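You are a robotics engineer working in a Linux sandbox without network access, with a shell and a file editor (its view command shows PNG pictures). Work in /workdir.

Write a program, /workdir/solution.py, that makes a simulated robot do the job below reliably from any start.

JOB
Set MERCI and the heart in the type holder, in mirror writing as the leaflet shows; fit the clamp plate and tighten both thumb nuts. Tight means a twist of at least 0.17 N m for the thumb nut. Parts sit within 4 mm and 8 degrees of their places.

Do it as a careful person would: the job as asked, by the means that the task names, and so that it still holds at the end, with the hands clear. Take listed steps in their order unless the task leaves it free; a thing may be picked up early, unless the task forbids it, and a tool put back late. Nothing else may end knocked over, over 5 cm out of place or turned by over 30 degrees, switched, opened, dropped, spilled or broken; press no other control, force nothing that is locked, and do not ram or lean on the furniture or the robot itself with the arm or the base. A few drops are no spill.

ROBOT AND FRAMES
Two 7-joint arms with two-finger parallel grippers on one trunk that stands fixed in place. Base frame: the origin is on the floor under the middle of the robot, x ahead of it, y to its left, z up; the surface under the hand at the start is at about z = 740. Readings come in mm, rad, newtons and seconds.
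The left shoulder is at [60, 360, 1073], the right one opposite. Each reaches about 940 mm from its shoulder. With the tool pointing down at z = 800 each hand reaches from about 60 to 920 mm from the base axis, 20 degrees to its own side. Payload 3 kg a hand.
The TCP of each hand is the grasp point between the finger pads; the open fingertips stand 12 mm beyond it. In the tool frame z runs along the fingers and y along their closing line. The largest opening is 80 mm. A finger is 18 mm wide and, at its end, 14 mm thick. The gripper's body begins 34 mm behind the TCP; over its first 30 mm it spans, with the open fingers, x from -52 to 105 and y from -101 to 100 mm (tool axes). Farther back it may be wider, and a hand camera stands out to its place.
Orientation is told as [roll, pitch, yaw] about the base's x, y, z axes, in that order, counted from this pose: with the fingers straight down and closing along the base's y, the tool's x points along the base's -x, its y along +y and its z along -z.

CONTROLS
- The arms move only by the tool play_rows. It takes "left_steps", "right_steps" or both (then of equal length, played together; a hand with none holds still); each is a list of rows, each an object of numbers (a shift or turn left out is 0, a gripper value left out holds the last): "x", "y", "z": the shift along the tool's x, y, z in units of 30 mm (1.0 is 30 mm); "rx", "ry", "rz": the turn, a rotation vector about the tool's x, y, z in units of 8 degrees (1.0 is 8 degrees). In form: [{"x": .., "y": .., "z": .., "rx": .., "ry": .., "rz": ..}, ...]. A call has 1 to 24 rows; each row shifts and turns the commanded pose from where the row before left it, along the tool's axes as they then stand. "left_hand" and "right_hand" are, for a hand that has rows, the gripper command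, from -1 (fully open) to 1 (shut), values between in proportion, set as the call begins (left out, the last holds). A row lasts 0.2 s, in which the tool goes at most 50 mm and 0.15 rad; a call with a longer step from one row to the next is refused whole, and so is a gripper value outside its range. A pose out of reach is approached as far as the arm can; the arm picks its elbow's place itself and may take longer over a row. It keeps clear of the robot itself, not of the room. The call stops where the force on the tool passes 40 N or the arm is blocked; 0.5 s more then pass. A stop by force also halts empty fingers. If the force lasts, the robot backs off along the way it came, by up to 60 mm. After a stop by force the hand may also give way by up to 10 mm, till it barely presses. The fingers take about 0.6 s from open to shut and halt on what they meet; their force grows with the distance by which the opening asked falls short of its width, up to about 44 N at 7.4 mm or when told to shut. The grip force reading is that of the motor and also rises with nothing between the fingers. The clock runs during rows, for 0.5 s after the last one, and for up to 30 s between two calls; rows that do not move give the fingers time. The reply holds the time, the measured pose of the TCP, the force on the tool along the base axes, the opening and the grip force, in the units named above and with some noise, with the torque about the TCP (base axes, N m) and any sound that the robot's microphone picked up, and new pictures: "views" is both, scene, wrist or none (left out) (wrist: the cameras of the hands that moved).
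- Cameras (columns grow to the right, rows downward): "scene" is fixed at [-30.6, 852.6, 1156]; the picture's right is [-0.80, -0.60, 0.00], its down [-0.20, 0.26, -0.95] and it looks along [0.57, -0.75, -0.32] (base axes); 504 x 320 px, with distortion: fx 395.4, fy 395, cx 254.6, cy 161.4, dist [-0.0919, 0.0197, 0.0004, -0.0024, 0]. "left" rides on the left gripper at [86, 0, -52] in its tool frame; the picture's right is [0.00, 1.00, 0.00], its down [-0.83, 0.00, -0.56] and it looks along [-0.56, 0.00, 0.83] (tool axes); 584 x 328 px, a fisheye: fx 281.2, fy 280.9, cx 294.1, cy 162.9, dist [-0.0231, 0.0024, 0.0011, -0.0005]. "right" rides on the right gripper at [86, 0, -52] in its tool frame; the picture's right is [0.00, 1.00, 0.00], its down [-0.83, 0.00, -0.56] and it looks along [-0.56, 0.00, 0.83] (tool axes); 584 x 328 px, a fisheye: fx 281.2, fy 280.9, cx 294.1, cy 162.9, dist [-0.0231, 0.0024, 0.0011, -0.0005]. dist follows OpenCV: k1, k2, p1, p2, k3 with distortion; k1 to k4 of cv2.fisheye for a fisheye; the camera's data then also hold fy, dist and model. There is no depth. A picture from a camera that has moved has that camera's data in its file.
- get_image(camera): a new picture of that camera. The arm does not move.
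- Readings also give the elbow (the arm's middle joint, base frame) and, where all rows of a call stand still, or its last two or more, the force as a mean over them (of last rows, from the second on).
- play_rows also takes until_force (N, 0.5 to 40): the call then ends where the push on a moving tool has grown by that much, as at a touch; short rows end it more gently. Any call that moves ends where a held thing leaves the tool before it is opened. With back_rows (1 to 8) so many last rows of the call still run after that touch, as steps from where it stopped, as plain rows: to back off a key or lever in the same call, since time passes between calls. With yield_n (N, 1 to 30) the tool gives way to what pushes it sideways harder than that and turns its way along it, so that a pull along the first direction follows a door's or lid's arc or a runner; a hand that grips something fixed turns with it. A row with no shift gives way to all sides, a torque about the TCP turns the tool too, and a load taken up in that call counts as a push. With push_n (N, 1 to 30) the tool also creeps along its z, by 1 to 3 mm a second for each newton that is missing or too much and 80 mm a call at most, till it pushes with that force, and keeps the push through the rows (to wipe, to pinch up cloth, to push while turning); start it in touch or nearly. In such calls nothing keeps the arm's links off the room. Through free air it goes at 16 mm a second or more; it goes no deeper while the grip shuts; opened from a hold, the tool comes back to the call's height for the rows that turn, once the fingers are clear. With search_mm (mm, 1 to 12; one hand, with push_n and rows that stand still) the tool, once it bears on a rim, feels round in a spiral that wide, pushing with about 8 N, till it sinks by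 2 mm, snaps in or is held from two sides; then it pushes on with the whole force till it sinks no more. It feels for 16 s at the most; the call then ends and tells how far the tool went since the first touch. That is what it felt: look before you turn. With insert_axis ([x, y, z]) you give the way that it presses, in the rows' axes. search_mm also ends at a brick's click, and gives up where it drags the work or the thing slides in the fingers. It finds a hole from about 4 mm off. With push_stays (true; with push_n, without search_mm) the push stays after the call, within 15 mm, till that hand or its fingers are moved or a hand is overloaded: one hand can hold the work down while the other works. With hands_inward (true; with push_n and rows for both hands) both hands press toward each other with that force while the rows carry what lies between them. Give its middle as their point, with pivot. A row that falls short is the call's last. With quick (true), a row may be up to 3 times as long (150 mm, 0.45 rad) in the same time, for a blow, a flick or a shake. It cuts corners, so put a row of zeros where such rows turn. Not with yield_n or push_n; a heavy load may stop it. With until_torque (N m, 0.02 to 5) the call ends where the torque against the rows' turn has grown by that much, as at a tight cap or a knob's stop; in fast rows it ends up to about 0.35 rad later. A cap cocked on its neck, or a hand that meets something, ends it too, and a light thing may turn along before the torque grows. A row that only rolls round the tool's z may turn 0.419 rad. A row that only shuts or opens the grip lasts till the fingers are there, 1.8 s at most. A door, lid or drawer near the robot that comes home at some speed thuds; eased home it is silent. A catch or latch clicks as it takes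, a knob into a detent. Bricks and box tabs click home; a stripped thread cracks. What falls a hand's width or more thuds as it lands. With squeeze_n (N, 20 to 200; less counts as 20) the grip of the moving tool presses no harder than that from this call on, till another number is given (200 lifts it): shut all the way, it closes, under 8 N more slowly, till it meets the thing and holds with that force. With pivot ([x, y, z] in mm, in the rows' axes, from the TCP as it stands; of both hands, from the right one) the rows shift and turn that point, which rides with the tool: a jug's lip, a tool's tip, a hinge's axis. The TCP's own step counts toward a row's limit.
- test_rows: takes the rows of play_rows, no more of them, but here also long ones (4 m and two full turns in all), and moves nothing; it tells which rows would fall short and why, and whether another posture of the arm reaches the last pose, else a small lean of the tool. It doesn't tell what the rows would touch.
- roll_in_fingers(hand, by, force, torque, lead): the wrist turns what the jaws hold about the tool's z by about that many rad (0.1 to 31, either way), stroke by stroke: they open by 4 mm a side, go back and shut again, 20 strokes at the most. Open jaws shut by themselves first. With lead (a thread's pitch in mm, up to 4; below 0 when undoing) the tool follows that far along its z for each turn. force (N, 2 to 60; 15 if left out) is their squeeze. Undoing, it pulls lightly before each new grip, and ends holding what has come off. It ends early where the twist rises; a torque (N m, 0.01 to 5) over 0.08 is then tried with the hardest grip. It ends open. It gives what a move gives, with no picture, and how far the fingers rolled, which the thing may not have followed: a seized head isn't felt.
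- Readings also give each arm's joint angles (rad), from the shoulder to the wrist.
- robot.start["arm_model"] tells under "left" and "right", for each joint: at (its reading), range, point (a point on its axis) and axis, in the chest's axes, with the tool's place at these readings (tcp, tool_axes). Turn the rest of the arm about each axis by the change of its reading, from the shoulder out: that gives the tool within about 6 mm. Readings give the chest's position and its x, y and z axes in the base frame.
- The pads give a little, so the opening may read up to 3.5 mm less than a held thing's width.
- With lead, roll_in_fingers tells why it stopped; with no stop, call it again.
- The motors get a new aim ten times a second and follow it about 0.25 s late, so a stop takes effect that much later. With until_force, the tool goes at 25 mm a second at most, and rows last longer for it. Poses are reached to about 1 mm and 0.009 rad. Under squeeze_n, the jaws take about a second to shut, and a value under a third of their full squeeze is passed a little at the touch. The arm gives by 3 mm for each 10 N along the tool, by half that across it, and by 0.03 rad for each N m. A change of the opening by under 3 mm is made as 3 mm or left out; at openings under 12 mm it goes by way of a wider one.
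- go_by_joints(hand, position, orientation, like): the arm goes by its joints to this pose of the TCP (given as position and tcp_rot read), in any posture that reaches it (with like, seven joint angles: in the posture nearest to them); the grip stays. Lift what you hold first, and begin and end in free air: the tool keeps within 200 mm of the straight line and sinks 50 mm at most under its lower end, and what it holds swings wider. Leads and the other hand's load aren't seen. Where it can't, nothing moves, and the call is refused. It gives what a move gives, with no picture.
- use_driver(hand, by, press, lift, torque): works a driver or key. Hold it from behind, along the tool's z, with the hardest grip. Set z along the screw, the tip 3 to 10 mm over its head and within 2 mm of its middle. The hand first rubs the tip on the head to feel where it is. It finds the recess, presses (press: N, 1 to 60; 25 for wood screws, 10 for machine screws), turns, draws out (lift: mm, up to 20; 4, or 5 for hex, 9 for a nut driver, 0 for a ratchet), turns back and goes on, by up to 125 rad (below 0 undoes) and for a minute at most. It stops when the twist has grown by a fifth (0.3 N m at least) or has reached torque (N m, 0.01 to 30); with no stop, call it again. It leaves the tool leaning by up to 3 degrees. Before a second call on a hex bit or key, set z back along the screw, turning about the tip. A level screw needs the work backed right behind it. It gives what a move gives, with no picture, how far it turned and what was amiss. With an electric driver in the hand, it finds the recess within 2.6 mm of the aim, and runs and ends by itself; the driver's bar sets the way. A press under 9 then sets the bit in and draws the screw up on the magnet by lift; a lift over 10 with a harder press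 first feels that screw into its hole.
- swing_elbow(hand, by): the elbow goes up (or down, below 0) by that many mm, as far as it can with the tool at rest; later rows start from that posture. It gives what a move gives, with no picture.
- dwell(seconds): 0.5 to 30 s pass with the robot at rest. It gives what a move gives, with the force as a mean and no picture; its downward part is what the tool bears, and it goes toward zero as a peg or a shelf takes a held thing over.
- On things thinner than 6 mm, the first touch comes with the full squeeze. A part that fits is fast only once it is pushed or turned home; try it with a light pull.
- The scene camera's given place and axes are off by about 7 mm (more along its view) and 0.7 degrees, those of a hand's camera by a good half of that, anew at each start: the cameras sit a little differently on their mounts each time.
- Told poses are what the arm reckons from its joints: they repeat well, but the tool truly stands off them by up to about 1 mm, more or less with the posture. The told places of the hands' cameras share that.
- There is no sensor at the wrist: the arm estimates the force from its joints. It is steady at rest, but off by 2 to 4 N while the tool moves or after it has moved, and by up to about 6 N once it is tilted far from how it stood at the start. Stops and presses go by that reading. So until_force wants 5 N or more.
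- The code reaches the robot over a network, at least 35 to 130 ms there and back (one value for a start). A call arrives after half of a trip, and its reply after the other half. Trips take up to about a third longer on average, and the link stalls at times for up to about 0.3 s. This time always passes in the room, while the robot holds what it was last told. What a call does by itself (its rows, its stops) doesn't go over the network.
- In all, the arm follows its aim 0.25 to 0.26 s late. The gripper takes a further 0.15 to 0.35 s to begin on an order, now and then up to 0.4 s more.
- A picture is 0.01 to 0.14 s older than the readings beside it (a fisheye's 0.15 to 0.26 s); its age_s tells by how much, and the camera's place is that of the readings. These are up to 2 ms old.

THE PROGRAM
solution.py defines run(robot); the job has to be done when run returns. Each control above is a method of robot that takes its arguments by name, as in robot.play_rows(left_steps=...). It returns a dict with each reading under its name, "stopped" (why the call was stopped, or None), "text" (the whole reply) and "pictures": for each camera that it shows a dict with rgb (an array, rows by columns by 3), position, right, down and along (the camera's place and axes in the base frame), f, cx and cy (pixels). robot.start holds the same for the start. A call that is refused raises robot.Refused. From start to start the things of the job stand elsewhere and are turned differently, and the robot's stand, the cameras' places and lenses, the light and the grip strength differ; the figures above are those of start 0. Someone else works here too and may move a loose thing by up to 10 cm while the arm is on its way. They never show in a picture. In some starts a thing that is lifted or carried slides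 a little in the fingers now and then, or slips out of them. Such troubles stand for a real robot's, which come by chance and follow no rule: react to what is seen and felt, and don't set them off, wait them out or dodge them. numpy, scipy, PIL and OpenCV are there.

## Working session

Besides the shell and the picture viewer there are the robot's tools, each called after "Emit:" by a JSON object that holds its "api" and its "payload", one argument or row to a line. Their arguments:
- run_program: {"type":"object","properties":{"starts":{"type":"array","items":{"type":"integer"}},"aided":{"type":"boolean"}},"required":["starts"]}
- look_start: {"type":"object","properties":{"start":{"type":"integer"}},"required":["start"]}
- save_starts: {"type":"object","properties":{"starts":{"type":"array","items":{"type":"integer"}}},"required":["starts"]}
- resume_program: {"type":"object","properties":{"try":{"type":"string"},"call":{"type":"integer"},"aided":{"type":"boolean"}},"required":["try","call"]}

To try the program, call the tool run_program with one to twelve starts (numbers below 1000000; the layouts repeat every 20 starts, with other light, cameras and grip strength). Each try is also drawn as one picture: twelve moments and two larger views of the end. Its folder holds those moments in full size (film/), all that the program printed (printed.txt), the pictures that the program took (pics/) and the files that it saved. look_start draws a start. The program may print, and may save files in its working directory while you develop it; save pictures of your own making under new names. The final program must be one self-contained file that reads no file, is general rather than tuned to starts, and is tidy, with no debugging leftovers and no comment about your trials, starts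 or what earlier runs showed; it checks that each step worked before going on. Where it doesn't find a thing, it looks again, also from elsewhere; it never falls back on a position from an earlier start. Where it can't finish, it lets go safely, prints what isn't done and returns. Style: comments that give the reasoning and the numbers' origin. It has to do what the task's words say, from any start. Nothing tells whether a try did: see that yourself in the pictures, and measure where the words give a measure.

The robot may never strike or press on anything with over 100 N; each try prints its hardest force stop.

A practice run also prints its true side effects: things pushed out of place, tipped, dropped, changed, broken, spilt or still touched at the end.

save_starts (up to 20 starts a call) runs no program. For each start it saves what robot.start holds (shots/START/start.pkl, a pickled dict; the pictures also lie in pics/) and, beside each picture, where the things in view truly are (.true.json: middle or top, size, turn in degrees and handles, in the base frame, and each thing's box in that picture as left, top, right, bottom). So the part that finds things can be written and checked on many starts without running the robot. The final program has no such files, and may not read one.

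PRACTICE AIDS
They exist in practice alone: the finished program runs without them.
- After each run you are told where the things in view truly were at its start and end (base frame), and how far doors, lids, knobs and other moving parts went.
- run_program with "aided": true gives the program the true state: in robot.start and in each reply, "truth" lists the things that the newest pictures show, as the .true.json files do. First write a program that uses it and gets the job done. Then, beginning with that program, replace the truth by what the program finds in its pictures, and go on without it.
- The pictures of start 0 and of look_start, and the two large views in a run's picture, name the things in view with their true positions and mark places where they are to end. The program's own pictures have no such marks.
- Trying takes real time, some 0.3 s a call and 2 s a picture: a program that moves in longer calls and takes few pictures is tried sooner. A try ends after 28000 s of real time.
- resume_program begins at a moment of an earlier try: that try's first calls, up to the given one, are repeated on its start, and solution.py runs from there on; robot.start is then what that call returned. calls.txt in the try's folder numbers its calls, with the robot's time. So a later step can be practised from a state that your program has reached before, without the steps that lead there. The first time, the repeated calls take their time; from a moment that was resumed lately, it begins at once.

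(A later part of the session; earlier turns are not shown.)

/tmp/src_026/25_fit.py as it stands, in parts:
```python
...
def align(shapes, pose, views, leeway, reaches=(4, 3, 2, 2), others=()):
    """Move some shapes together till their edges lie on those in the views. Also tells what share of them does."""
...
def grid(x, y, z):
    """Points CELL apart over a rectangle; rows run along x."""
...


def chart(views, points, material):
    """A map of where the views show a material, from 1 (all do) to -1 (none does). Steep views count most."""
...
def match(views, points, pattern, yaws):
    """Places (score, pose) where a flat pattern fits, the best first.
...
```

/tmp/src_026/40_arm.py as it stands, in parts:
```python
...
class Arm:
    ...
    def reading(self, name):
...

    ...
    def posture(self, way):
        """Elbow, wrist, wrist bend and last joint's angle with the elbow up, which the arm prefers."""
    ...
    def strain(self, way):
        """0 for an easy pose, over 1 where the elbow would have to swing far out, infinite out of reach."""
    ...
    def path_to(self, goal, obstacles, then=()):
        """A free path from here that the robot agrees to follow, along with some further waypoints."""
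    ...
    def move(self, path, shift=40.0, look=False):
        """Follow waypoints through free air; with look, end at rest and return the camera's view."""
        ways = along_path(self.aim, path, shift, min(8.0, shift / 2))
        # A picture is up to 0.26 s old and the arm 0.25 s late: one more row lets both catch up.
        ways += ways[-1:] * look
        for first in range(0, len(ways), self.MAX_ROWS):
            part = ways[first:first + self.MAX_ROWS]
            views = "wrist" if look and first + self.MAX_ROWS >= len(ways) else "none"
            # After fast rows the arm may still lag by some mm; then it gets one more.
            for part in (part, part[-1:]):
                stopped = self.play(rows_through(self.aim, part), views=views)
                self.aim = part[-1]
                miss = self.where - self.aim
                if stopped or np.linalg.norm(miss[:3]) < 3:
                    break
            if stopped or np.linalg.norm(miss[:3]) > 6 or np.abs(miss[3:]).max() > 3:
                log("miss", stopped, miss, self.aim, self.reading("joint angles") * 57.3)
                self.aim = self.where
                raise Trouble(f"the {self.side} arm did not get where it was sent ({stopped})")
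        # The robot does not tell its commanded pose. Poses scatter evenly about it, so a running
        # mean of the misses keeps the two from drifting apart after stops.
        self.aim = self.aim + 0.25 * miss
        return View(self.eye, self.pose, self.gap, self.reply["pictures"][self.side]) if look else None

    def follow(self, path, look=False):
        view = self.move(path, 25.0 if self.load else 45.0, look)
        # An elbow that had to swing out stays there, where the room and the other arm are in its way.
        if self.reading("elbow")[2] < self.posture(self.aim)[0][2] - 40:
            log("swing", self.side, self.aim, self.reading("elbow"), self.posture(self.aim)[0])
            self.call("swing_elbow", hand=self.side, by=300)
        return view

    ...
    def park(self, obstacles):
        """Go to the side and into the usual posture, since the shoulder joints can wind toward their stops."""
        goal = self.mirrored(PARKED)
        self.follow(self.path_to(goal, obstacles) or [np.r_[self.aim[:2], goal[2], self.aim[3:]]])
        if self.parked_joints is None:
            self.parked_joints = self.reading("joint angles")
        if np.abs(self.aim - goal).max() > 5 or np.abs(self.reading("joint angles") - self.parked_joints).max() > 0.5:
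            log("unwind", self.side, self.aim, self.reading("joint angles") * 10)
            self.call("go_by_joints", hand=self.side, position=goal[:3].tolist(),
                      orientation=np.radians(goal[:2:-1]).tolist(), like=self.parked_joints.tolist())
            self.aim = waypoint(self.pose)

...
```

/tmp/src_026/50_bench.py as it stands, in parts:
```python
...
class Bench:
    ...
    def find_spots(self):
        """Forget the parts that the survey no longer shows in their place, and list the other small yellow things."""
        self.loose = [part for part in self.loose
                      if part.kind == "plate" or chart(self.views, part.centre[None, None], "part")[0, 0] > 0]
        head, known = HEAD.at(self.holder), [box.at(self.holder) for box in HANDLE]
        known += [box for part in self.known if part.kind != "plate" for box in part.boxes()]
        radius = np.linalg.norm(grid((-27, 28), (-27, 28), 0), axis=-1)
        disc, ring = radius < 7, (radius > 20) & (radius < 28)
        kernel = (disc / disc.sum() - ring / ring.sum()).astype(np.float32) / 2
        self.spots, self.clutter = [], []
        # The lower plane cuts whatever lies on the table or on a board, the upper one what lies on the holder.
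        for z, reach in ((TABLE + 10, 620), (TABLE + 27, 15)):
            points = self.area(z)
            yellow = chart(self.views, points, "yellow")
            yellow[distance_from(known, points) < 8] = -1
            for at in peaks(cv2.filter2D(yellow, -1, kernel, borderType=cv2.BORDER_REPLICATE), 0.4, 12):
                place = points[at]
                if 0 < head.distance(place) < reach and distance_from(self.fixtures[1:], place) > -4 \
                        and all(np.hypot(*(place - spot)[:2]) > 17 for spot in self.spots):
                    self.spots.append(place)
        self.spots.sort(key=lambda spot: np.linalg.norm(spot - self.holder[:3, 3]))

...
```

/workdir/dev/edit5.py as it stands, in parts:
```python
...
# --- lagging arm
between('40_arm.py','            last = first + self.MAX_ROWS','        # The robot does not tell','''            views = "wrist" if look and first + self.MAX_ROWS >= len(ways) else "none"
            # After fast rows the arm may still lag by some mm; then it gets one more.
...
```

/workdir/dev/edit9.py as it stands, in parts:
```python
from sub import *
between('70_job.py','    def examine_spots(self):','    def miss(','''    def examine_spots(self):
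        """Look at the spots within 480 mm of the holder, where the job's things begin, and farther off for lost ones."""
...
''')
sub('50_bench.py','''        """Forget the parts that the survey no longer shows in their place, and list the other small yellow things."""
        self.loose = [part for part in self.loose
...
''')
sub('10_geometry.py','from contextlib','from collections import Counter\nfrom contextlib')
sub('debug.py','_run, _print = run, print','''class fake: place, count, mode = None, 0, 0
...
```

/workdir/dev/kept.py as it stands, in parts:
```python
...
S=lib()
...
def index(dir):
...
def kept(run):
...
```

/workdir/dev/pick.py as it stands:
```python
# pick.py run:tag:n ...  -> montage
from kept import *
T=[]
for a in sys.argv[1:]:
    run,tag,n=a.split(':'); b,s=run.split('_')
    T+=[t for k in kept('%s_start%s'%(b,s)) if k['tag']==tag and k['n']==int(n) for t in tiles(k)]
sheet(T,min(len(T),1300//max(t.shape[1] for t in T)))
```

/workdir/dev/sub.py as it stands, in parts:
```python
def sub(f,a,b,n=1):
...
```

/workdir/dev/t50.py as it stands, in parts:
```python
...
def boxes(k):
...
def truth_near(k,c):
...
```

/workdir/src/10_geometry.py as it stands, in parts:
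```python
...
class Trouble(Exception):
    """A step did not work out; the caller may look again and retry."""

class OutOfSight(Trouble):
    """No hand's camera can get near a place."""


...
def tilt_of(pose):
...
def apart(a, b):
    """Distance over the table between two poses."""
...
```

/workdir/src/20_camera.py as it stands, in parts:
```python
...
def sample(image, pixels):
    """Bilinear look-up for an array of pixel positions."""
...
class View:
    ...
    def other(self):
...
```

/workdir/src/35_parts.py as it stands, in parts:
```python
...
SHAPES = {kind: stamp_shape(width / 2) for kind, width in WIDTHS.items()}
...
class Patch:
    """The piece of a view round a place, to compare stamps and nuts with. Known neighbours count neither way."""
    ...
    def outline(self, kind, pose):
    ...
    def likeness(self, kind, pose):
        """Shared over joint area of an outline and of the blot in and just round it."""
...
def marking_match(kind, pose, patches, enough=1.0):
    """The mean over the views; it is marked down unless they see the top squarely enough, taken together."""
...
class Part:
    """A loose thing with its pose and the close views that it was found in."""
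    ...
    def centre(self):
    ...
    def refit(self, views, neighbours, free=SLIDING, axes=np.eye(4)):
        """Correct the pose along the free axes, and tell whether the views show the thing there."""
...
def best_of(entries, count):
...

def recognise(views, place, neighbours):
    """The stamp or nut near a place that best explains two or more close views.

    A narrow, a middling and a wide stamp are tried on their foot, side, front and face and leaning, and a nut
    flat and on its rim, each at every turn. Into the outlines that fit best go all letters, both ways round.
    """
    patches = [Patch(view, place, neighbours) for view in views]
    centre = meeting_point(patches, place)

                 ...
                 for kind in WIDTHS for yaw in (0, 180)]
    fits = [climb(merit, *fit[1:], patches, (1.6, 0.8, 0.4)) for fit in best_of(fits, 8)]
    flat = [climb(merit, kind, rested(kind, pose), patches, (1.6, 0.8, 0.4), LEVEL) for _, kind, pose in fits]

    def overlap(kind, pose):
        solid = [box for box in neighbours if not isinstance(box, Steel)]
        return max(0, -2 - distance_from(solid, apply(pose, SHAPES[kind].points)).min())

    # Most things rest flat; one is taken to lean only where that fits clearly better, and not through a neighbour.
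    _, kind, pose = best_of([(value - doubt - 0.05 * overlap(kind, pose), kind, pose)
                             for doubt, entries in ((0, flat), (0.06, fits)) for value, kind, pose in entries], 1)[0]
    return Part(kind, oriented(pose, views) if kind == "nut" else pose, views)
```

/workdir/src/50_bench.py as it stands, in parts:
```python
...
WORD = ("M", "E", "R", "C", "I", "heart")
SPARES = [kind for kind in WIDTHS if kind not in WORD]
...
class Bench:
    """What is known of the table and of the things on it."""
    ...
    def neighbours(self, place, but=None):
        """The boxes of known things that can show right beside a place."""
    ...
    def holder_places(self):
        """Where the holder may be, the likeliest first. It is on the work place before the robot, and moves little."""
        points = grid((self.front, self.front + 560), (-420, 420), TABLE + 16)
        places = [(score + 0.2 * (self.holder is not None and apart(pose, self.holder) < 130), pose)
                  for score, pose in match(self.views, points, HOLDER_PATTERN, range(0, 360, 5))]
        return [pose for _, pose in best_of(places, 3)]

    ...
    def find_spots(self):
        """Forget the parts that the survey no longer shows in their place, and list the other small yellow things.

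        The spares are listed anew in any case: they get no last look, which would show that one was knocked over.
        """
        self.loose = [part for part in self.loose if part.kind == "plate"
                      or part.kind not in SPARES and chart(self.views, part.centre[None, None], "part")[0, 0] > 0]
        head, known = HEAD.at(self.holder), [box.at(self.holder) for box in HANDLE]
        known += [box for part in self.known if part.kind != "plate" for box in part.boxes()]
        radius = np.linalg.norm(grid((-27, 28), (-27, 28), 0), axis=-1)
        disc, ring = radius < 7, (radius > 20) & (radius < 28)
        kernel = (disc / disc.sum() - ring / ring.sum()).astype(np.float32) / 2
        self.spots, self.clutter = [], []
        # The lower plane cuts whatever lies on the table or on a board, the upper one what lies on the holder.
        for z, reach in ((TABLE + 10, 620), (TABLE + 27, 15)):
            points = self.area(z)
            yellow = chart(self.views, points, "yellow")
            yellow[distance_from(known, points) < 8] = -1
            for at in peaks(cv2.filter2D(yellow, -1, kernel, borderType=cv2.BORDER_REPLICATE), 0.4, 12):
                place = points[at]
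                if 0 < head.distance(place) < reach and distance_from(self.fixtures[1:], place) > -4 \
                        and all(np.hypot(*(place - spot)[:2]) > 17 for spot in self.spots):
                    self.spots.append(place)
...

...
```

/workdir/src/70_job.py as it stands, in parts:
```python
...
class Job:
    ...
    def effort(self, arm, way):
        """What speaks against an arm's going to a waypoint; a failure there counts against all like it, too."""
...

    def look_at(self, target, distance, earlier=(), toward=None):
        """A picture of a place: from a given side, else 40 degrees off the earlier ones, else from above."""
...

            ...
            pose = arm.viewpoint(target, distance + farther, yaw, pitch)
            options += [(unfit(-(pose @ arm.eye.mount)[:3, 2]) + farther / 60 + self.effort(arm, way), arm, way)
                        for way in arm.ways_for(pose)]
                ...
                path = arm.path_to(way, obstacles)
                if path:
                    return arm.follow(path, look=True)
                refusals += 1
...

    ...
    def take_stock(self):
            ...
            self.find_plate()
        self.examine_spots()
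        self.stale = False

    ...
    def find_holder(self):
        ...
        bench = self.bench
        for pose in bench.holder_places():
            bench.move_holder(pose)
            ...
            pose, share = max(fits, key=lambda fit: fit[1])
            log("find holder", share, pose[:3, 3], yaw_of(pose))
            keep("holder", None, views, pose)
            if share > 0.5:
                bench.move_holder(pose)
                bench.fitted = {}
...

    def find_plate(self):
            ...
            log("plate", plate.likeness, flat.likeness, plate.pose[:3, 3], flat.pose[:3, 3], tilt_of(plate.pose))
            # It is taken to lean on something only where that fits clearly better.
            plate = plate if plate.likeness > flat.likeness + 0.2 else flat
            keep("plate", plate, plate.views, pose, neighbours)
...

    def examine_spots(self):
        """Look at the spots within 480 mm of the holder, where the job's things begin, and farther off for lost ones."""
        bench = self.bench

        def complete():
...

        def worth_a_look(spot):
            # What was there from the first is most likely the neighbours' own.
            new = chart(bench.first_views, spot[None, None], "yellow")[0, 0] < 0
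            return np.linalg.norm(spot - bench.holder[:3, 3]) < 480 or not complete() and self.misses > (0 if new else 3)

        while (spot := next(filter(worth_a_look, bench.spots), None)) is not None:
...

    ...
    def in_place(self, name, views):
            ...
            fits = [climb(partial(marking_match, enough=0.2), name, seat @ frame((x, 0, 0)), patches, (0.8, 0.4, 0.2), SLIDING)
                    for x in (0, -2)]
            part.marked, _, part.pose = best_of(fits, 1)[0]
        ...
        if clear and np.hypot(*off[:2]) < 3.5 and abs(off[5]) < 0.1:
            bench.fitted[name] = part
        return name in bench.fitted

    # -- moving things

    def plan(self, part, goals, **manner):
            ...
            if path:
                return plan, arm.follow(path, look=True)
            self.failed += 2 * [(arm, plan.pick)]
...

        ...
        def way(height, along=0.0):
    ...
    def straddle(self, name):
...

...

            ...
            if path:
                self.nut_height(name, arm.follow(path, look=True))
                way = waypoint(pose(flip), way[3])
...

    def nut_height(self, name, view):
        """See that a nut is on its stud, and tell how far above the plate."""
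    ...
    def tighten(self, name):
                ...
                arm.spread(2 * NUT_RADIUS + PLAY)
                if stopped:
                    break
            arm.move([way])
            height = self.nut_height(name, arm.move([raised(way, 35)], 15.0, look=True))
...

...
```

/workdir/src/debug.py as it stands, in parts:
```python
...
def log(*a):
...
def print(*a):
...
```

```bash
cd /workdir && awk '$1>=690 && $1<=830' runs/027_start20/log.txt | grep -v "swing\|unwind\|in place\|find holder" | cut -c1-170; echo; awk '$1>=250 && $1<=420' runs/027_start26/log.txt | grep -v "swing\|unwind\|in place" | cut -c1-170 | head -40
```

```text
 717  1328 plate 0.90 0.73 [410.8 -145.3 753.5] [410.5 -143.3 754.0] 4.80
 725  1344 examine [487.0 259.0 750.0] L True 0.67 0.57 [485.5 256.8 760.9] -91.45 7.32
 736  1369 examine [421.0 313.0 750.0] A True 0.81 0.72 [424.1 311.3 759.8] -90.82 0.00
 736  1369 STEP fit the clamp plate
 736  1369 plan plate {'fine': True} left [410.5 -143.3 767.0 -80.2 0.0 -0.0] [428.2 99.7 772.5 -5.2 -0.0 -0.0] [0.0 0.0 13.0]
 739  1377 last look plate False 0.35 0.00 [-2.8 -0.4 0.0 0.0 -0.0 0.6]
 739  1377 PRINT Trying to fit the clamp plate: the plate is not where it was.
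 776  1432 plate 0.90 0.74 [410.8 -144.9 753.3] [410.3 -142.6 754.0] 4.97
 780  1441 examine [487.0 259.0 750.0] L True 0.73 0.80 [485.5 258.8 759.8] -89.89 0.00
 791  1466 examine [424.0 310.0 750.0] A True 0.80 0.71 [424.1 311.5 759.8] -90.00 0.00
 791  1466 STEP fit the clamp plate
 791  1466 plan plate {'fine': True} left [410.3 -142.6 767.0 -80.3 0.0 0.0] [428.0 100.1 772.5 -5.2 -0.0 -0.0] [0.0 0.0 13.0]
 794  1474 last look plate False 0.49 0.00 [12.8 -0.5 -0.0 -0.0 -0.0 1.6]
 794  1474 PRINT Trying to fit the clamp plate: the plate is not where it was.

 255   483 examine [484.0 109.0 750.0] L True 0.72 0.75 [486.3 109.4 759.8] -90.07 0.00
 262   501 examine [424.0 157.0 750.0] A True 0.83 0.74 [424.2 160.5 759.8] -90.72 0.00
 262   501 STEP set the stamp M
 262   501 plan M {'cramped': False} right [425.6 18.1 762.0 85.9 42.0 0.0] [504.2 -49.9 768.7 120.0 -38.0 0.0] [12.5 -0.0 25.2]
 268   516 last look M True 0.84 0.00 [-0.0 -0.5 1.0 -3.3 0.0 -0.0]
 271   522 grip 17.50 18.00 [0.1 -0.0 -0.1 -0.1 -0.0 -0.1]
 273   524 hold M 0.70 [-0.9 0.0 -0.0 -0.0 -0.0 0.0] 17.50
 276   530 hold M 0.92 [2.3 0.2 0.1 0.0 -0.0 0.0] 17.50
 284   542 examine [499.0 -41.0 755.2] M True 0.86 0.87 [500.1 -42.5 753.8] -60.30 0.00
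 284   542 plan M {'fine': True} right [499.6 -41.6 770.3 119.7 0.0 0.0] [355.0 -111.7 782.2 72.5 0.0 0.0] [-1.0 0.0 30.2]
 286   546 last look M True 0.85 0.86 [-0.1 0.3 0.0 0.0 0.0 0.0]
 289   551 grip 17.50 18.00 [0.1 -0.3 -0.1 0.1 -0.1 -0.0]
 291   553 hold M 1.00 [-0.6 -0.1 0.0 0.0 -0.0 -0.0] 17.50
 293   553 INJECTED DROP M [354.7 -113.3 826.1] holder frame [33.1 0.2 86.1]
 295   558    stopped: play_rows injected drop
 295   558 miss injected drop [-0.1 -0.7 -0.1 0.0 0.3 0.1] [354.7 -112.5 826.2 72.5 0.0 0.0] [48.6 5.4 -8.0 158.5 2.5 16.5 -34.2]
 295   558 PRINT Trying to set the stamp M: the right arm did not get where it was sent (injected drop).
 329   605 find holder 0.63 [364.3 -82.1 740.0] -107.39
 340   630 examine [367.0 -122.0 767.0] M True 0.81 0.84 [366.1 -121.5 768.2] -108.00 94.62
 349   649 examine [484.0 106.0 750.0] L True 0.77 0.73 [485.7 108.4 759.8] -89.28 0.00
 354   661 examine [421.0 160.0 750.0] A True 0.76 0.76 [424.2 161.0 759.8] -88.44 0.00
 354   661 STEP set the stamp M
 354   661 plan M {'cramped': False} right [373.9 -124.5 778.6 -14.7 50.5 4.3] [442.0 -209.5 764.9 90.0 -34.0 -0.0] [-0.0 -11.0 21.2]
 361   681 last look M True 0.91 0.00 [-0.9 0.0 0.5 0.2 3.3 0.3]
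 364   686 grip 18.60 19.00 [1.3 1.0 1.2 -0.2 0.3 0.1]
 366   688 hold M 0.99 [0.1 -0.1 2.0 -0.0 0.0 0.0] 18.60
 369   695 hold M 0.83 [1.2 0.0 -0.0 -0.0 0.0 0.0] 18.60
 377   707 examine [442.0 -200.0 755.6] M True 0.85 0.85 [443.4 -200.2 753.8] -2.46 0.00
 377   707 plan M {'fine': True} left [442.4 -200.1 770.3 -2.5 -0.0 -0.0] [354.9 -112.2 782.2 -107.4 -0.0 -0.0] [-1.0 0.0 30.2]
 384   722 last look M True 0.89 0.89 [-0.4 -0.6 -0.0 0.0 -0.0 0.8]
 387   726 PRINT Trying to set the stamp M: the fingers met something on their way to the M.
 420   772 find holder 0.49 [364.7 -82.1 740.0] -107.60
```

```bash
cd /workdir && sed -n 378,390p runs/027_start26/calls.txt; awk '$1>=377 && $1<=480' runs/027_start26/log.txt | cut -c1-170 | head -30; cat runs/02[4567]*/log.txt | grep " plate 0" | awk '{print $4,$5,$NF}' | sort -k3 -n | awk '$1>0.6 || $2>0.6' | tr '\n' ';' | cut -c1-2500; echo; cat runs/02[4567]*/log.txt | grep "find holder" | awk '{print $5}' | sort -n | head -30 | tr '\n' ' '; cd dev; python3 pick.py 027_26:holder:420 027_26:holder:329
```

```text
378 708.9 s test_rows
379 712.5 s play_rows
380 714.3 s go_by_joints
381 715.6 s play_rows
382 715.9 s test_rows
383 721.1 s play_rows
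384 722.0 s play_rows
385 722.9 s play_rows
386 723.7 s play_rows
387 726.5 s play_rows
388 727.8 s play_rows
389 728.0 s test_rows
390 733.0 s play_rows
 377   707 examine [442.0 -200.0 755.6] M True 0.85 0.85 [443.4 -200.2 753.8] -2.46 0.00
 377   707 plan M {'fine': True} left [442.4 -200.1 770.3 -2.5 -0.0 -0.0] [354.9 -112.2 782.2 -107.4 -0.0 -0.0] [-1.0 0.0 30.2]
 379   712 unwind right [340.4 -670.1 1120.0 -20.0 0.0 0.1] [-9.0 -4.3 0.6 23.8 0.3 11.9 -5.1]
 384   722 last look M True 0.89 0.89 [-0.4 -0.6 -0.0 0.0 -0.0 0.8]
 387   726 PRINT Trying to set the stamp M: the fingers met something on their way to the M.
 420   772 find holder 0.49 [364.7 -82.1 740.0] -107.60
 425   783 find holder 0.39 [665.8 -235.0 740.0] 95.70
 429   793 find holder 0.04 [428.8 226.4 740.0] 163.36
 429   793 PRINT Trying to set the stamp M: the holder was not found.
 432   800 unwind right [339.7 -670.1 1119.8 -20.0 0.0 0.1] [-8.2 -4.3 -0.2 23.9 -0.1 11.9 -4.8]
 463   843 find holder 0.58 [364.3 -82.4 740.0] -107.51
 463   843 in place M 0.00 0.32 [-0.5 0.7 0.0 -0.0 0.0 0.0]
 467   851 examine [442.0 -203.0 750.0] M True 0.83 0.86 [443.5 -200.3 753.8] -2.32 0.00
 471   858 examine [484.0 109.0 750.0] L True 0.73 0.74 [486.7 109.4 759.8] -90.73 0.00
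 479   876 swing right [422.8 162.4 818.4 150.0 -14.9 0.0] [319.9 -249.0 1235.9] [215.4 -158.3 1277.3]
 480   877 examine [421.0 160.0 750.0] A True 0.79 0.59 [424.0 161.4 759.8] -91.89 0.00
 480   877 STEP set the stamp M
 480   877 plan M {'fine': True} right [442.5 -200.2 770.3 177.7 0.0 -0.0] [354.9 -112.5 782.2 72.5 -0.0 0.0] [-1.0 0.0 30.2]
place plate -1.8];place plate -0.8];place plate -0.6];place plate -0.6];place plate -0.5];place plate -0.5];place plate -0.5];place plate -0.4];place plate -0.4];place plate -0.3];place plate -0.3];place plate -0.3];place plate -0.3];place plate -0.3];place plate -0.3];place plate -0.2];place plate -0.2];place plate -0.2];place plate -0.2];place plate -0.2];place plate -0.1];place plate -0.1];place plate -0.1];place plate -0.1];place plate -0.1];place plate -0.1];place plate -0.1];place plate -0.1];place plate -0.1];place plate -0.1];place plate -0.0];place plate -0.0];place plate -0.0];place plate -0.0];place plate -0.0];place plate 0.0];place plate 0.0];place plate 0.0];place plate 0.0];place plate 0.0];place plate 0.1];place plate 0.1];place plate 0.1];place plate 0.1];place plate 0.1];place plate 0.1];place plate 0.1];place plate 0.1];place plate 0.1];place plate 0.1];place plate 0.1];place plate 0.1];place plate 0.1];place plate 0.1];place plate 0.1];place plate 0.1];place plate 0.1];place plate 0.2];place plate 0.2];place plate 0.2];place plate 0.2];place plate 0.2];place plate 0.2];place plate 0.2];place plate 0.2];place plate 0.2];place plate 0.2];0.89 0.88 0.25;place plate 0.3];place plate 0.3];place plate 0.3];place plate 0.3];0.89 0.88 0.32;0.92 0.93 0.38;place plate 0.4];place plate 0.4];0.98 0.97 0.41;0.89 0.77 0.45;0.90 0.87 0.47;0.92 0.92 0.50;0.90 0.90 0.58;0.89 0.88 0.60;place plate 0.6];place plate 0.6];0.80 0.77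 0.65;0.87 0.88 0.69;place plate 0.7];place plate 0.7];place plate 0.7];0.91 0.89 0.71;0.92 0.91 0.72;0.99 0.99 0.79;0.91 0.88 0.82;0.96 0.95 0.85;0.99 0.99 0.85;0.88 0.87 0.86;0.89 0.84 0.94;0.90 0.88 0.94;0.96 0.96 0.99;0.99 0.98 0.99;0.89 0.89 1.03;0.88 0.88 1.06;0.94 0.90 1.08;0.95 0.84 1.08;0.96 0.97 1.08;0.85 0.85 1.09;0.94 0.83 1.10;0.96 0.96 1.10;0.97 0.93 1.11;0.87 0.83 1.19;0.88 0.88 1.19;0.99 0.98 1.28;0.98 0.94 1.30;0.93 0.76 1.32;0.98 0.98 1.32;0.95 0.95 1.33;0.97 0.96 1.34;0.97 0.93 1.37;0.96 0.93 1.38;0.98 0.75 1.43;0.96 0.94 1.49;place plate 1.5];0.98 0.97 1.52;place plate 1.6];place plate 1.7];place plate 1.8];0.83 0.80 1.99;0.82 0.79 2.00;0.92 0.83 2.32;0.91 0.55 3.28;0.94 0.63 4.02;0.90 0.73 4.80;0.89 0.74 4.85;0.90 0.74 4.97;0.89 0.75 5.01;0.90 0.73 5.18;0.90 0.70 5.26;0.89 0.72 5.38;0.89 0.72 5.56;0.87 0.75 6.18;0.92 0.49 6.75;plate 0.89 39.10;plate 0.92 39.10;plate 0.82 39.30;plate 0.82 39.30;plate 0.83 39.30;plate 0.84 39.30;plate 0.85 39.30;plate 0.86 39.30;plate 0.87 39.30;plate 0.89 39.30;plate 0.74 39.40

0.04 0.39 0.49 0.55 0.58 0.60 0.61 0.63 0.67 0.67 0.68 0.68 0.71 0.71 0.71 0.71 0.73 0.73 0.73 0.73 0.73 0.74 0.74 0.74 0.74 0.74 0.75 0.75 0.75 0.76 
```

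View /workdir/pics/m1.png

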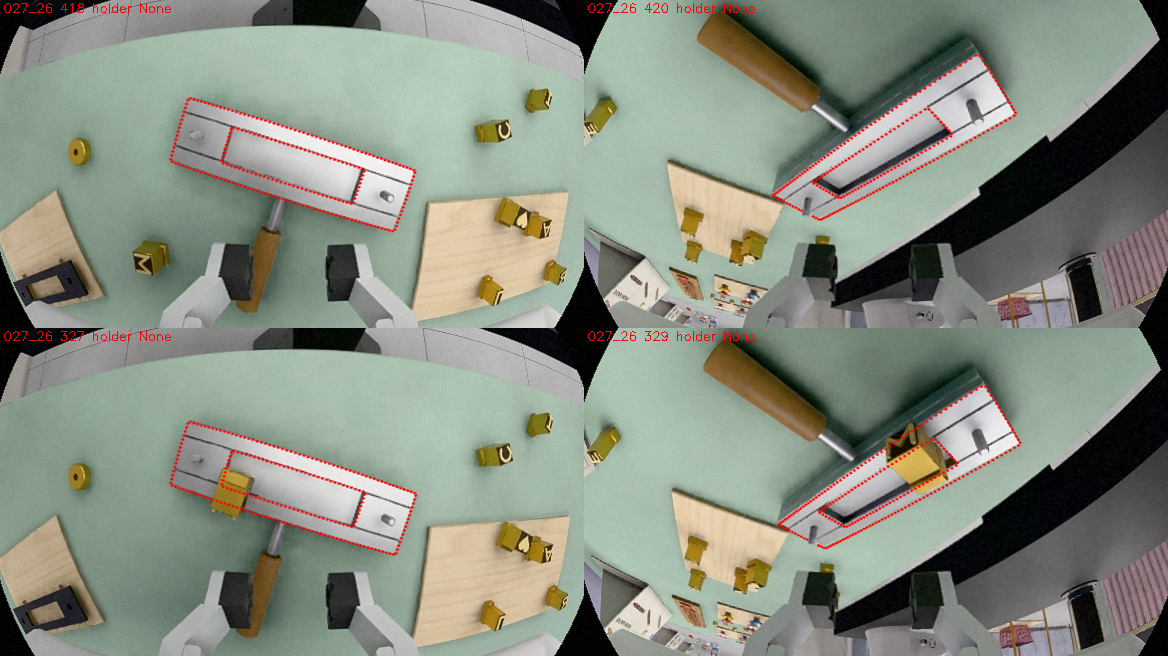

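```bash
cd /workdir && awk '$1>=200 && $1<=640' runs/027_start33/log.txt | grep "examine\|PRINT\|INJ" | grep -v "True.* 0.00$" | cut -c1-150; cd dev; cat > t55.py <<'E'
from mock import *
R=[]
for run in ('026','027'):
  for f in sorted(glob.glob('/workdir/runs/%s*'%run)):
    K=kept(f.split('/')[-1]); B=None
    for i,k in enumerate(K):
        if k['tag']!='survey' or i+1>=len(K) or K[i+1]['tag']!='holder': continue
        V=k['V']; B=B or S.Bench(V)
        M=S.match(V,S.grid((B.front,B.front+560),(-420,420),756),S.HOLDER_PATTERN,range(0,360,5))
        R.append([s for s,_ in M[:2]]+[0]*(2-len(M[:2]))+[S.apart(M[0][1],K[i+1]['ref'])])
        if len(R)%3==0: break
R=np.array(R); print(len(R),np.sort(R[:,0])[:8].round(2).tolist(),np.sort(R[:,1])[-8:].round(2).tolist(),R[:,2].max())
E
python3 t55.py
```

```text
 241   417 examine [415.0 13.0 767.0] R False 0.68 0.00 [411.7 8.7 764.8] 91.67 146.12
 255   447 PRINT Trying to set the stamp C: not all stamps and nuts were found.
 301   520 examine [409.0 10.0 767.0] E False 0.64 0.34 [414.7 8.6 765.8] -76.07 0.00
 315   550 PRINT Trying to set the stamp C: not all stamps and nuts were found.
 378   663 examine [544.0 -149.0 750.0] nut True 0.89 0.95 [546.7 -151.7 745.5] -42.58 180.00
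 412   741 PRINT Trying to set the stamp C: not all stamps and nuts were found.
 486   861 INJECTED DROP C [414.2 13.0 814.7] holder frame [-14.5 -0.3 74.7]
 488   864 PRINT Trying to set the stamp C: the left arm did not get where it was sent (injected drop).
 531   925 examine [409.0 10.0 767.0] C False 0.54 0.68 [415.5 9.0 766.9] -84.06 7.00
 545   955 PRINT Trying to set the stamp C: not all stamps and nuts were found.
 609  1066 examine [544.0 -149.0 750.0] nut True 0.88 0.96 [546.4 -151.7 745.5] 23.54 180.00
48 [0.66, 0.66, 0.67, 0.67, 0.68, 0.68, 0.69, 0.7] [0.42, 0.44, 0.51, 0.53, 0.55, 0.62, 0.62, 0.62] 5.568448502183085
```

```bash
cd /workdir && awk '$1>=205 && $1<=480' runs/027_start33/log.txt | grep "in place\|holder\|\[4[01]. *\.0 1\|STEP\|plan" | cut -c1-150; cd dev;  python3 t52.py 027_33:241 027_33:301 027_33:531
```

```text
 231   398 find holder 0.84 [415.6 -1.6 740.0] -85.99
 231   398 in place M 0.00 0.85 [-0.4 0.2 0.0 0.0 0.0 0.0]
 231   398 in place E 0.00 0.87 [-0.8 -0.1 -0.0 0.0 -0.0 0.8]
 231   398 in place R 0.00 0.91 [-1.0 -0.1 0.0 0.0 0.0 0.0]
 231   398 in place C 0.00 0.85 [-6.2 0.1 0.0 0.0 -0.0 0.8]
 241   417 examine [415.0 13.0 767.0] R False 0.68 0.00 [411.7 8.7 764.8] 91.67 146.12
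 291   501 find holder 0.80 [415.6 -2.2 740.0] -85.82
 291   501 in place M 0.00 0.85 [-1.2 0.3 -0.0 -0.0 0.0 -0.8]
 291   501 in place E 0.00 0.88 [-1.4 0.1 0.0 0.0 0.0 0.0]
 291   501 in place R 0.00 0.92 [-1.6 -0.0 0.0 0.0 0.0 0.0]
 291   501 in place C 0.00 0.85 [-6.8 0.2 0.0 0.0 -0.0 0.8]
 301   520 examine [409.0 10.0 767.0] E False 0.64 0.34 [414.7 8.6 765.8] -76.07 0.00
 350   599 find holder 0.78 [415.3 -2.1 740.0] -85.76
 350   599 in place M 0.00 0.87 [-1.0 0.5 0.0 0.0 0.0 0.0]
 350   599 in place E 0.00 0.88 [-1.4 0.2 -0.0 -0.0 -0.0 -0.8]
 350   599 in place R 0.00 0.92 [-1.6 -0.0 -0.0 -0.0 -0.0 -0.8]
 350   599 in place C 0.00 0.88 [-6.8 0.3 0.0 0.0 0.0 0.8]
 363   627 examine [415.0 13.0 767.0] C True 0.74 0.70 [414.7 9.3 765.8] -84.01 0.00
 446   785 find holder 0.81 [415.2 -1.8 740.0] -85.92
 446   785 in place M 0.00 0.85 [-0.8 0.5 -0.0 0.0 0.0 0.0]
 446   785 in place E 0.00 0.88 [-1.0 0.3 0.0 0.0 -0.0 -0.0]
 446   785 in place R 0.00 0.90 [-1.2 0.1 -0.0 0.0 0.0 0.0]
 446   785 in place C 0.00 0.87 [-6.4 0.3 0.0 0.0 0.0 -0.0]
 474   844 STEP set the stamp C
 474   844 plan C {'fine': True} left [414.3 12.3 780.8 -84.0 -0.0 0.0] [414.3 11.9 780.7 -85.9 -0.0 0.0] [-3.0 0.0 28.8]
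027_33:241 R False 0.66 0.00 145.77285684264174 748.0584652329593
027_33:301 E False 0.63 0.34 8.537736462515939e-07 752.0
027_33:531 C False 0.53 0.73 6.8338728053394435 752.0
```

View /workdir/pics/m1.png

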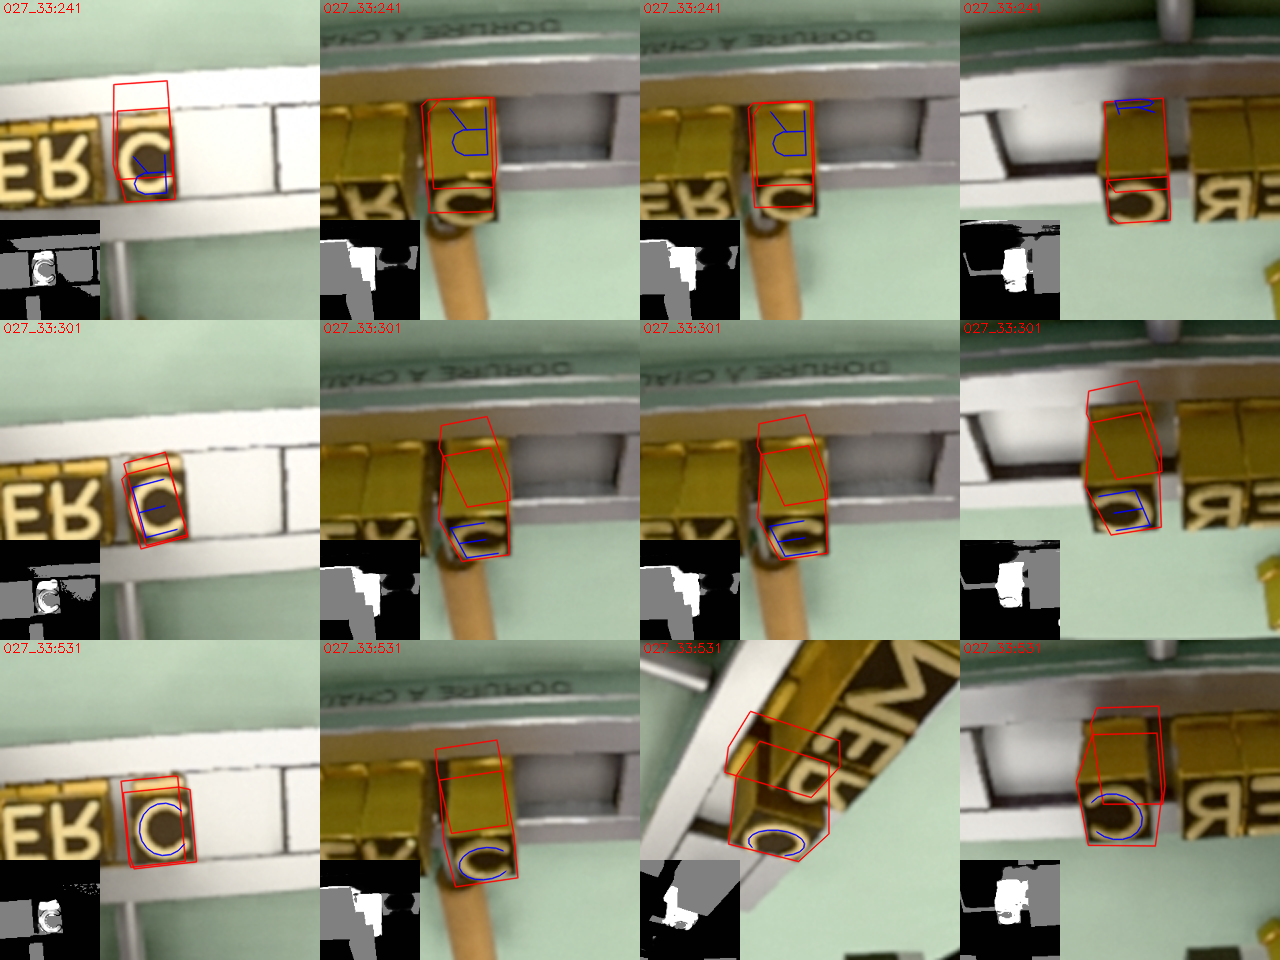

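```bash
cd /workdir/dev && cat > t56.py <<'E'
from t50 import *
rows=[]
for run in ('025','026','027'):
  for k in kept(run):
    if k['tag']=='holder': holder=k['ref']
    if k['tag']!='examine': continue
    V=k['V']; p=S.Part(k['kind'],k['pose'],V); nb=boxes(k); P=[S.Patch(v,p.centre,nb) for v in V]
    lik=min(q.likeness(p.kind,p.pose) for q in P); mk=S.marking_match(p.kind,p.pose,P); k['V']=V
    t=truth_near(k,p.centre); del k['V']
    if lik+0.3*max(0,mk)<0.7: continue
    sh=np.mean([S.align([p.shape],p.pose,[v],np.array([1,1,1,.02,.02,.02]),(3,2),[b for b in nb if not isinstance(b,S.Steel)])[1] for v in V])
    C=np.vstack([np.dstack([S.sample(c,q.pixels) for c in (q.view.light,q.view.red,q.view.blue)])[(cv2.erode(q.outline(p.kind,p.pose),np.ones((3,3)))>0)&q.seen] for q in P])
    rows.append((k['run'],k['n'],p.kind,lik,mk,S.tilt_of(p.pose),sh,*np.median(C,0),np.linalg.norm(p.centre-holder[:3,3]),t is not None and np.linalg.norm(t['centre']-p.centre)<5))
pickle.dump(rows,open('/tmp/ex.pkl','wb'))
f=lambda r:'%s %d %s lik %.2f mk %.2f tilt %.0f edges %.2f col %.2f %.2f %.2f d %.0f %s'%r
T=[r for r in rows if r[-1]]; F=[r for r in rows if not r[-1] and r[-2]>400]
print(len(T),len(F))
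for i in (6,7,8,9): print(i,np.percentile([r[i] for r in T],[0,1,5,50,95,99,100]).round(2).tolist(),np.percentile([r[i] for r in F],[0,5,50,95,100]).round(2).tolist())
for r in sorted(T,key=lambda r:r[6])[:6]: print(f(r))
for r in sorted(F,key=lambda r:-r[3]-0.3*r[4])[:12]: print(f(r))
E
python3 t56.py; python3 pick.py 026_23:examine:839 026_24:examine:868 026_29:examine:649
```

```text
520 35
6 [0.36, 0.5, 0.68, 0.88, 0.98, 1.0, 1.0] [0.07, 0.09, 0.22, 0.31, 0.33]
7 [-1.04, -0.86, -0.76, -0.57, -0.1, 0.12, 0.24] [-1.12, -1.09, -0.84, -0.14, -0.08]
8 [0.23, 0.24, 0.26, 0.35, 0.47, 0.49, 0.5] [0.29, 0.3, 0.37, 0.71, 0.73]
9 [-1.4, -1.33, -1.21, -0.81, -0.53, -0.43, -0.35] [-1.47, -1.41, -0.18, 0.31, 0.32]
026_start31 418 E lik 0.77 mk 0.45 tilt 75 edges 0.36 col -0.20 0.31 -0.70 d 41 True
025_start13 75 A lik 0.69 mk 0.86 tilt 12 edges 0.43 col -0.66 0.44 -0.67 d 266 True
026_start31 371 R lik 0.77 mk 0.23 tilt 98 edges 0.48 col -0.20 0.31 -0.70 d 38 True
026_start31 468 R lik 0.83 mk 0.26 tilt 98 edges 0.49 col -0.44 0.34 -1.22 d 40 True
026_start31 165 E lik 0.61 mk 0.90 tilt 10 edges 0.49 col -0.27 0.43 -0.58 d 244 True
026_start29 67 L lik 0.57 mk 0.94 tilt 13 edges 0.50 col -0.57 0.41 -0.57 d 209 True
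027_start32 784 heart lik 0.62 mk 0.76 tilt 53 edges 0.13 col -1.07 0.37 0.24 d 668 False
027_start32 862 C lik 0.69 mk 0.50 tilt 0 edges 0.19 col -1.04 0.34 0.22 d 558 False
026_start24 1119 C lik 0.73 mk 0.29 tilt 75 edges 0.31 col -0.08 0.38 -1.28 d 598 False
027_start32 1028 L lik 0.65 mk 0.52 tilt 90 edges 0.28 col -0.24 0.39 -1.39 d 549 False
026_start24 868 nut lik 0.59 mk 0.74 tilt 0 edges 0.33 col -0.10 0.38 -1.32 d 597 False
027_start32 855 nut lik 0.59 mk 0.71 tilt 71 edges 0.28 col -0.21 0.39 -1.47 d 551 False
026_start24 1130 heart lik 0.59 mk 0.70 tilt 0 edges 0.14 col -0.97 0.37 -0.02 d 618 False
027_start21 544 L lik 0.63 mk 0.56 tilt 50 edges 0.26 col -1.02 0.36 -0.18 d 464 False
026_start24 1016 heart lik 0.60 mk 0.66 tilt 0 edges 0.12 col -0.99 0.36 -0.01 d 619 False
026_start23 441 heart lik 0.68 mk 0.39 tilt 60 edges 0.25 col -0.17 0.39 -1.39 d 612 False
027_start32 731 C lik 0.61 mk 0.61 tilt 18 edges 0.11 col -1.11 0.33 0.31 d 561 False
026_start24 879 heart lik 0.59 mk 0.68 tilt 0 edges 0.14 col -0.98 0.37 -0.02 d 618 False
```

View /workdir/pics/m1.png

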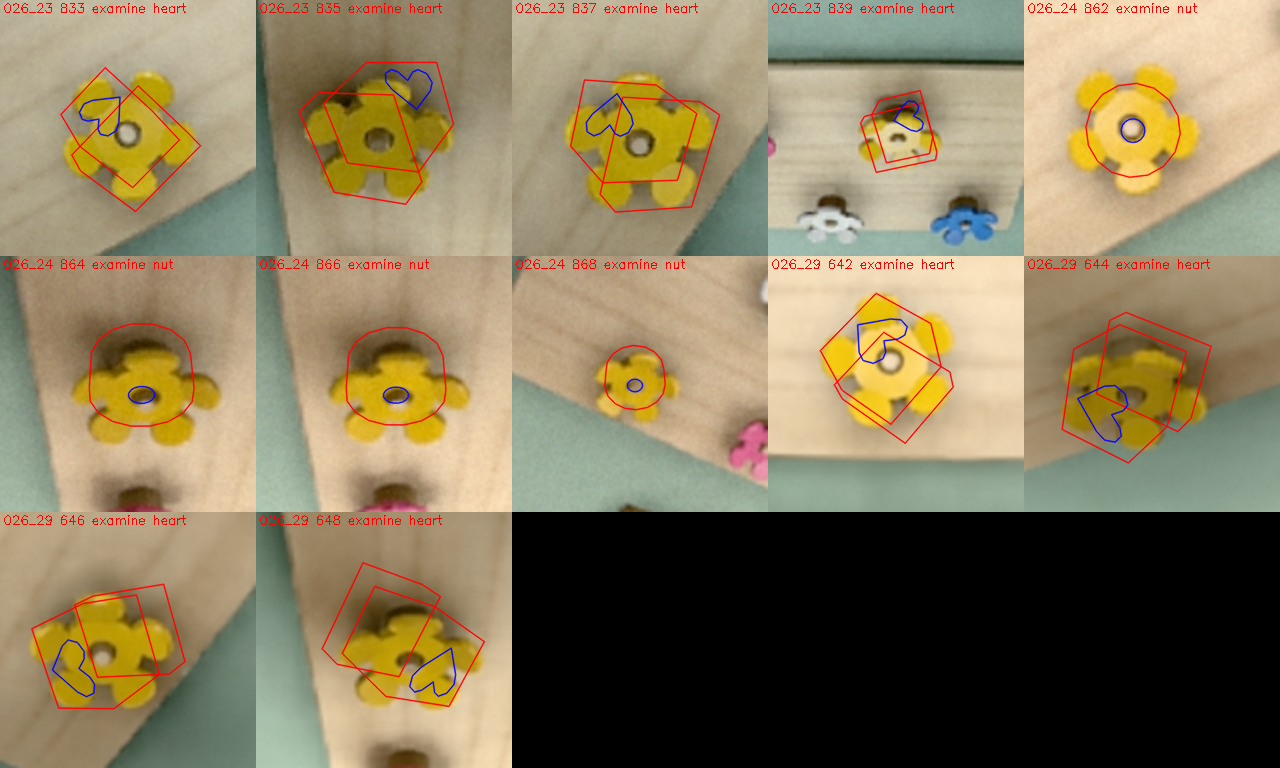

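```bash
cd /workdir/dev && cat > t57.py <<'E'
from t50 import *
src=open('/workdir/src/35_parts.py').read(); f=src[src.index('def recognise('):]
f=f[:f.index('    # Most things rest flat')].replace('def recognise(','def cands(')+'''    solid=[b for b in neighbours if not isinstance(b,Steel)]
    out=[]
    for doubt,entries in ((0,flat),(1,fits)):
        for value,kind,pose in entries:
            sh=[align([SHAPES[kind]],pose,[v],np.array([1,1,1,.02,.02,.02]),(3,2),solid)[1] for v in views]
            out.append(dict(value=value,doubt=doubt,overlap=overlap(kind,pose),edges=np.mean(sh),kind=kind,pose=pose,mk=marking_match(kind,pose,patches),lik=min(q.likeness(kind,pose) for q in patches),c=Part(kind,pose).centre,tilt=tilt_of(pose)))
    return out
'''
exec(f,S.__dict__)
rows=[]; i=0
for run in ('024','025','026','027'):
    for k in kept(run):
        if k['tag']=='holder': holder=k['ref']
        if k['tag']!='examine': continue
        old=S.tilt_of(k['pose']); spot=k['ref'][:3,3]
        i+=1
        easy=len(k['views'])==2 and old<1 and spot[2]<760
        if i%2!=int(sys.argv[2]) or easy and (i//2)%5 or run<'026' and spot[2]>760: continue
        V=k['V']; k['V']=V; t=truth_near(k,spot); del k['V']
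        rows.append(dict(run=k['run'],n=k['n'],nv=len(V),t=t,C=S.cands(V,spot,boxes(k))))
        if len(V)==4: rows.append(dict(run=k['run'],n=k['n'],nv=2,t=t,C=S.cands(V[:2],spot,boxes(k))))
pickle.dump(rows,open(sys.argv[1],'wb'))
E
export OMP_NUM_THREADS=1 OPENBLAS_NUM_THREADS=1; (time python3 t57.py /tmp/c0.pkl 0 & python3 t57.py /tmp/c1.pkl 1; wait) 2>&1 | tail -5
```

```text
Still running in the background as job /tmp/bash_jobs.1000/cd4abe5049c6 (pid 14327).
```

```bash
cd /workdir/dev && cat > edit10.py <<'E'
from sub import *
sub('10_geometry.py','''class OutOfSight(''','''class Stalled(Trouble):
    """An arm has come to a joint's stop without touching anything."""


class OutOfSight(''')
sub('40_arm.py','''                raise Trouble(f"the {self.side} arm did not get where it was sent ({stopped})")''',
'''                if stopped:
                    raise Trouble(f"the {self.side} arm was {stopped}")
                raise Stalled(f"the {self.side} arm did not get where it was sent")''')
sub('40_arm.py','''        # An elbow that had to swing out stays there, where the room and the other arm are in its way.
        if self.reading("elbow")[2] < self.posture(self.aim)[0][2] - 40:''','''        # An elbow that had to swing out stays there, in the way of the room and the other arm, unless it is brought back.
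        if self.strain(self.aim) < 0.3 and self.reading("elbow")[2] < self.posture(self.aim)[0][2] - 40:''')
sub('40_arm.py','''since the shoulder joints can wind toward their stops."""''','''since the joints can wind toward their stops."""''')
sub('40_arm.py','''        self.follow(self.path_to(goal, obstacles) or [np.r_[self.aim[:2], goal[2], self.aim[3:]]])
''','''        # Where it can't get there, it rises as far as it can, and is then free to go by its joints.
        for path in (self.path_to(goal, obstacles), None):
            with suppress(Stalled):
                self.follow(path or [np.r_[self.aim[:2], goal[2], self.aim[3:]]])
                break
''')
sub('70_job.py','''    def look_at(self, target''','''    def venture(self, arm, path):
        """Follow a path and take a picture. If that fails, the path's end is avoided from then on."""
        self.failed.append((arm, path[-1]))
        view = arm.follow(path, look=True)
        self.failed.pop()
        return view

    def look_at(self, target''')
sub('70_job.py','''                if path:
                    return arm.follow(path, look=True)''','''                if path:
                    return self.venture(arm, path)''')
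sub('70_job.py','return plan, arm.follow(path, look=True)','return plan, self.venture(arm, path)')
sub('70_job.py','self.nut_height(name, arm.follow(path, look=True))','self.nut_height(name, self.venture(arm, path))')
sub('70_job.py','+ farther / 60 + self.effort(arm, way), arm, way)','+ farther / 60 + 2 * self.effort(arm, way), arm, way)')
# holder acceptance
sub('50_bench.py','''"""Where the holder may be, the likeliest first. It is''','''"""Where the holder may be: (score, pose), the likeliest first. It is''')
sub('50_bench.py','''        return [pose for _, pose in best_of(places, 3)]''','''        return best_of(places, 3)''')
sub('70_job.py','for pose in bench.holder_places():','for score, pose in bench.holder_places():')
sub('70_job.py','''            if share > 0.5:
''','''            # The holder scores 0.65 or more from afar and 0.5 or more from near; other things reach 0.6 and 0.4.
            if share > 0.35 and score + share > 1.1:
''')
sub('70_job.py','log("find holder", share,','log("find holder", share, score,')
sub('70_job.py','''            # It is taken to lean on something only where that fits clearly better.
            plate = plate if plate.likeness > flat.likeness + 0.2 else flat''','''            # Its tilt is told to about 2 degrees, so it is taken to lean only where that is more or fits clearly better.
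            plate = plate if plate.likeness + 0.04 * tilt_of(plate.pose) > flat.likeness + 0.2 else flat''')
# spares stay known; neighbours of a new spot are checked
sub('50_bench.py','''small yellow things.

        The spares are listed anew in any case: they get no last look, which would show that one was knocked over.
        """
        self.loose = [part for part in self.loose if part.kind == "plate"
                      or part.kind not in SPARES and chart(self.views, part.centre[None, None], "part")[0, 0] > 0]''',
'''small yellow things."""
        self.loose = [part for part in self.loose
                      if part.kind == "plate" or chart(self.views, part.centre[None, None], "part")[0, 0] > 0]''')
sub('70_job.py','''        self.examine_spots()
        self.stale''','''        self.check_neighbours()
        self.examine_spots()
        self.stale''')
sub('70_job.py','''    def examine_spots(self):
        """Look at the spots within 480 mm of the holder, where the job's things begin, and farther off for lost ones."""''','''    def check_neighbours(self):
        """A thing that has turned up beside a known one may have hit that: look whether it still stands as it did."""
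        bench = self.bench
        for part in list(bench.loose):
            if part.kind != "plate" and any(np.linalg.norm(spot - part.centre) < 60 for spot in bench.spots):
                place = part.centre
                with suppress(OutOfSight):
                    if not part.refit([self.look_at(place, 150)], bench.neighbours(place, part)):
                        bench.loose.remove(part)
                        bench.spots.append(place)
                    log("neighbour", part.kind, part in bench.loose, part.likeness, part.marked, part.edges, part.centre - place)

    def examine_spots(self):
        """Look at the spots on the work place, which reaches about 450 mm from the holder, and farther if need be."""''')
sub('70_job.py','''            # What was there from the first is most likely the neighbours' own.
            new = chart(bench.first_views, spot[None, None], "yellow")[0, 0] < 0
            return np.linalg.norm(spot - bench.holder[:3, 3]) < 480 or not complete() and self.misses > (0 if new else 3)
''','''            # A part that was dropped is not among what has lain farther off from the first.
            old = self.begun and self.misses < 3 and chart(bench.first_views, spot[None, None], "yellow")[0, 0] > 0
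            return np.linalg.norm(spot - bench.holder[:3, 3]) < 450 or not complete() and not old
''')
sub('70_job.py','''            bench.fitted[name] = part
        return name in bench.fitted''','''            bench.fitted[name] = part
        elif name in WORD and part.named and abs(off[1]) < 2 and abs(off[5]) < 0.1:
            # It has dropped into the slot short of its seat, and is to be taken from there.
            bench.loose = [other for other in bench.loose if other.kind != name] + [part]
        return name in bench.fitted''')
sub('70_job.py','for x in (0, -2)]','for x in (0, -2, -6, -9)]')
E
python3 edit10.py; cat /tmp/bash_jobs.1000/cd4abe5049c6/stdout
```

```text
(no output)
```

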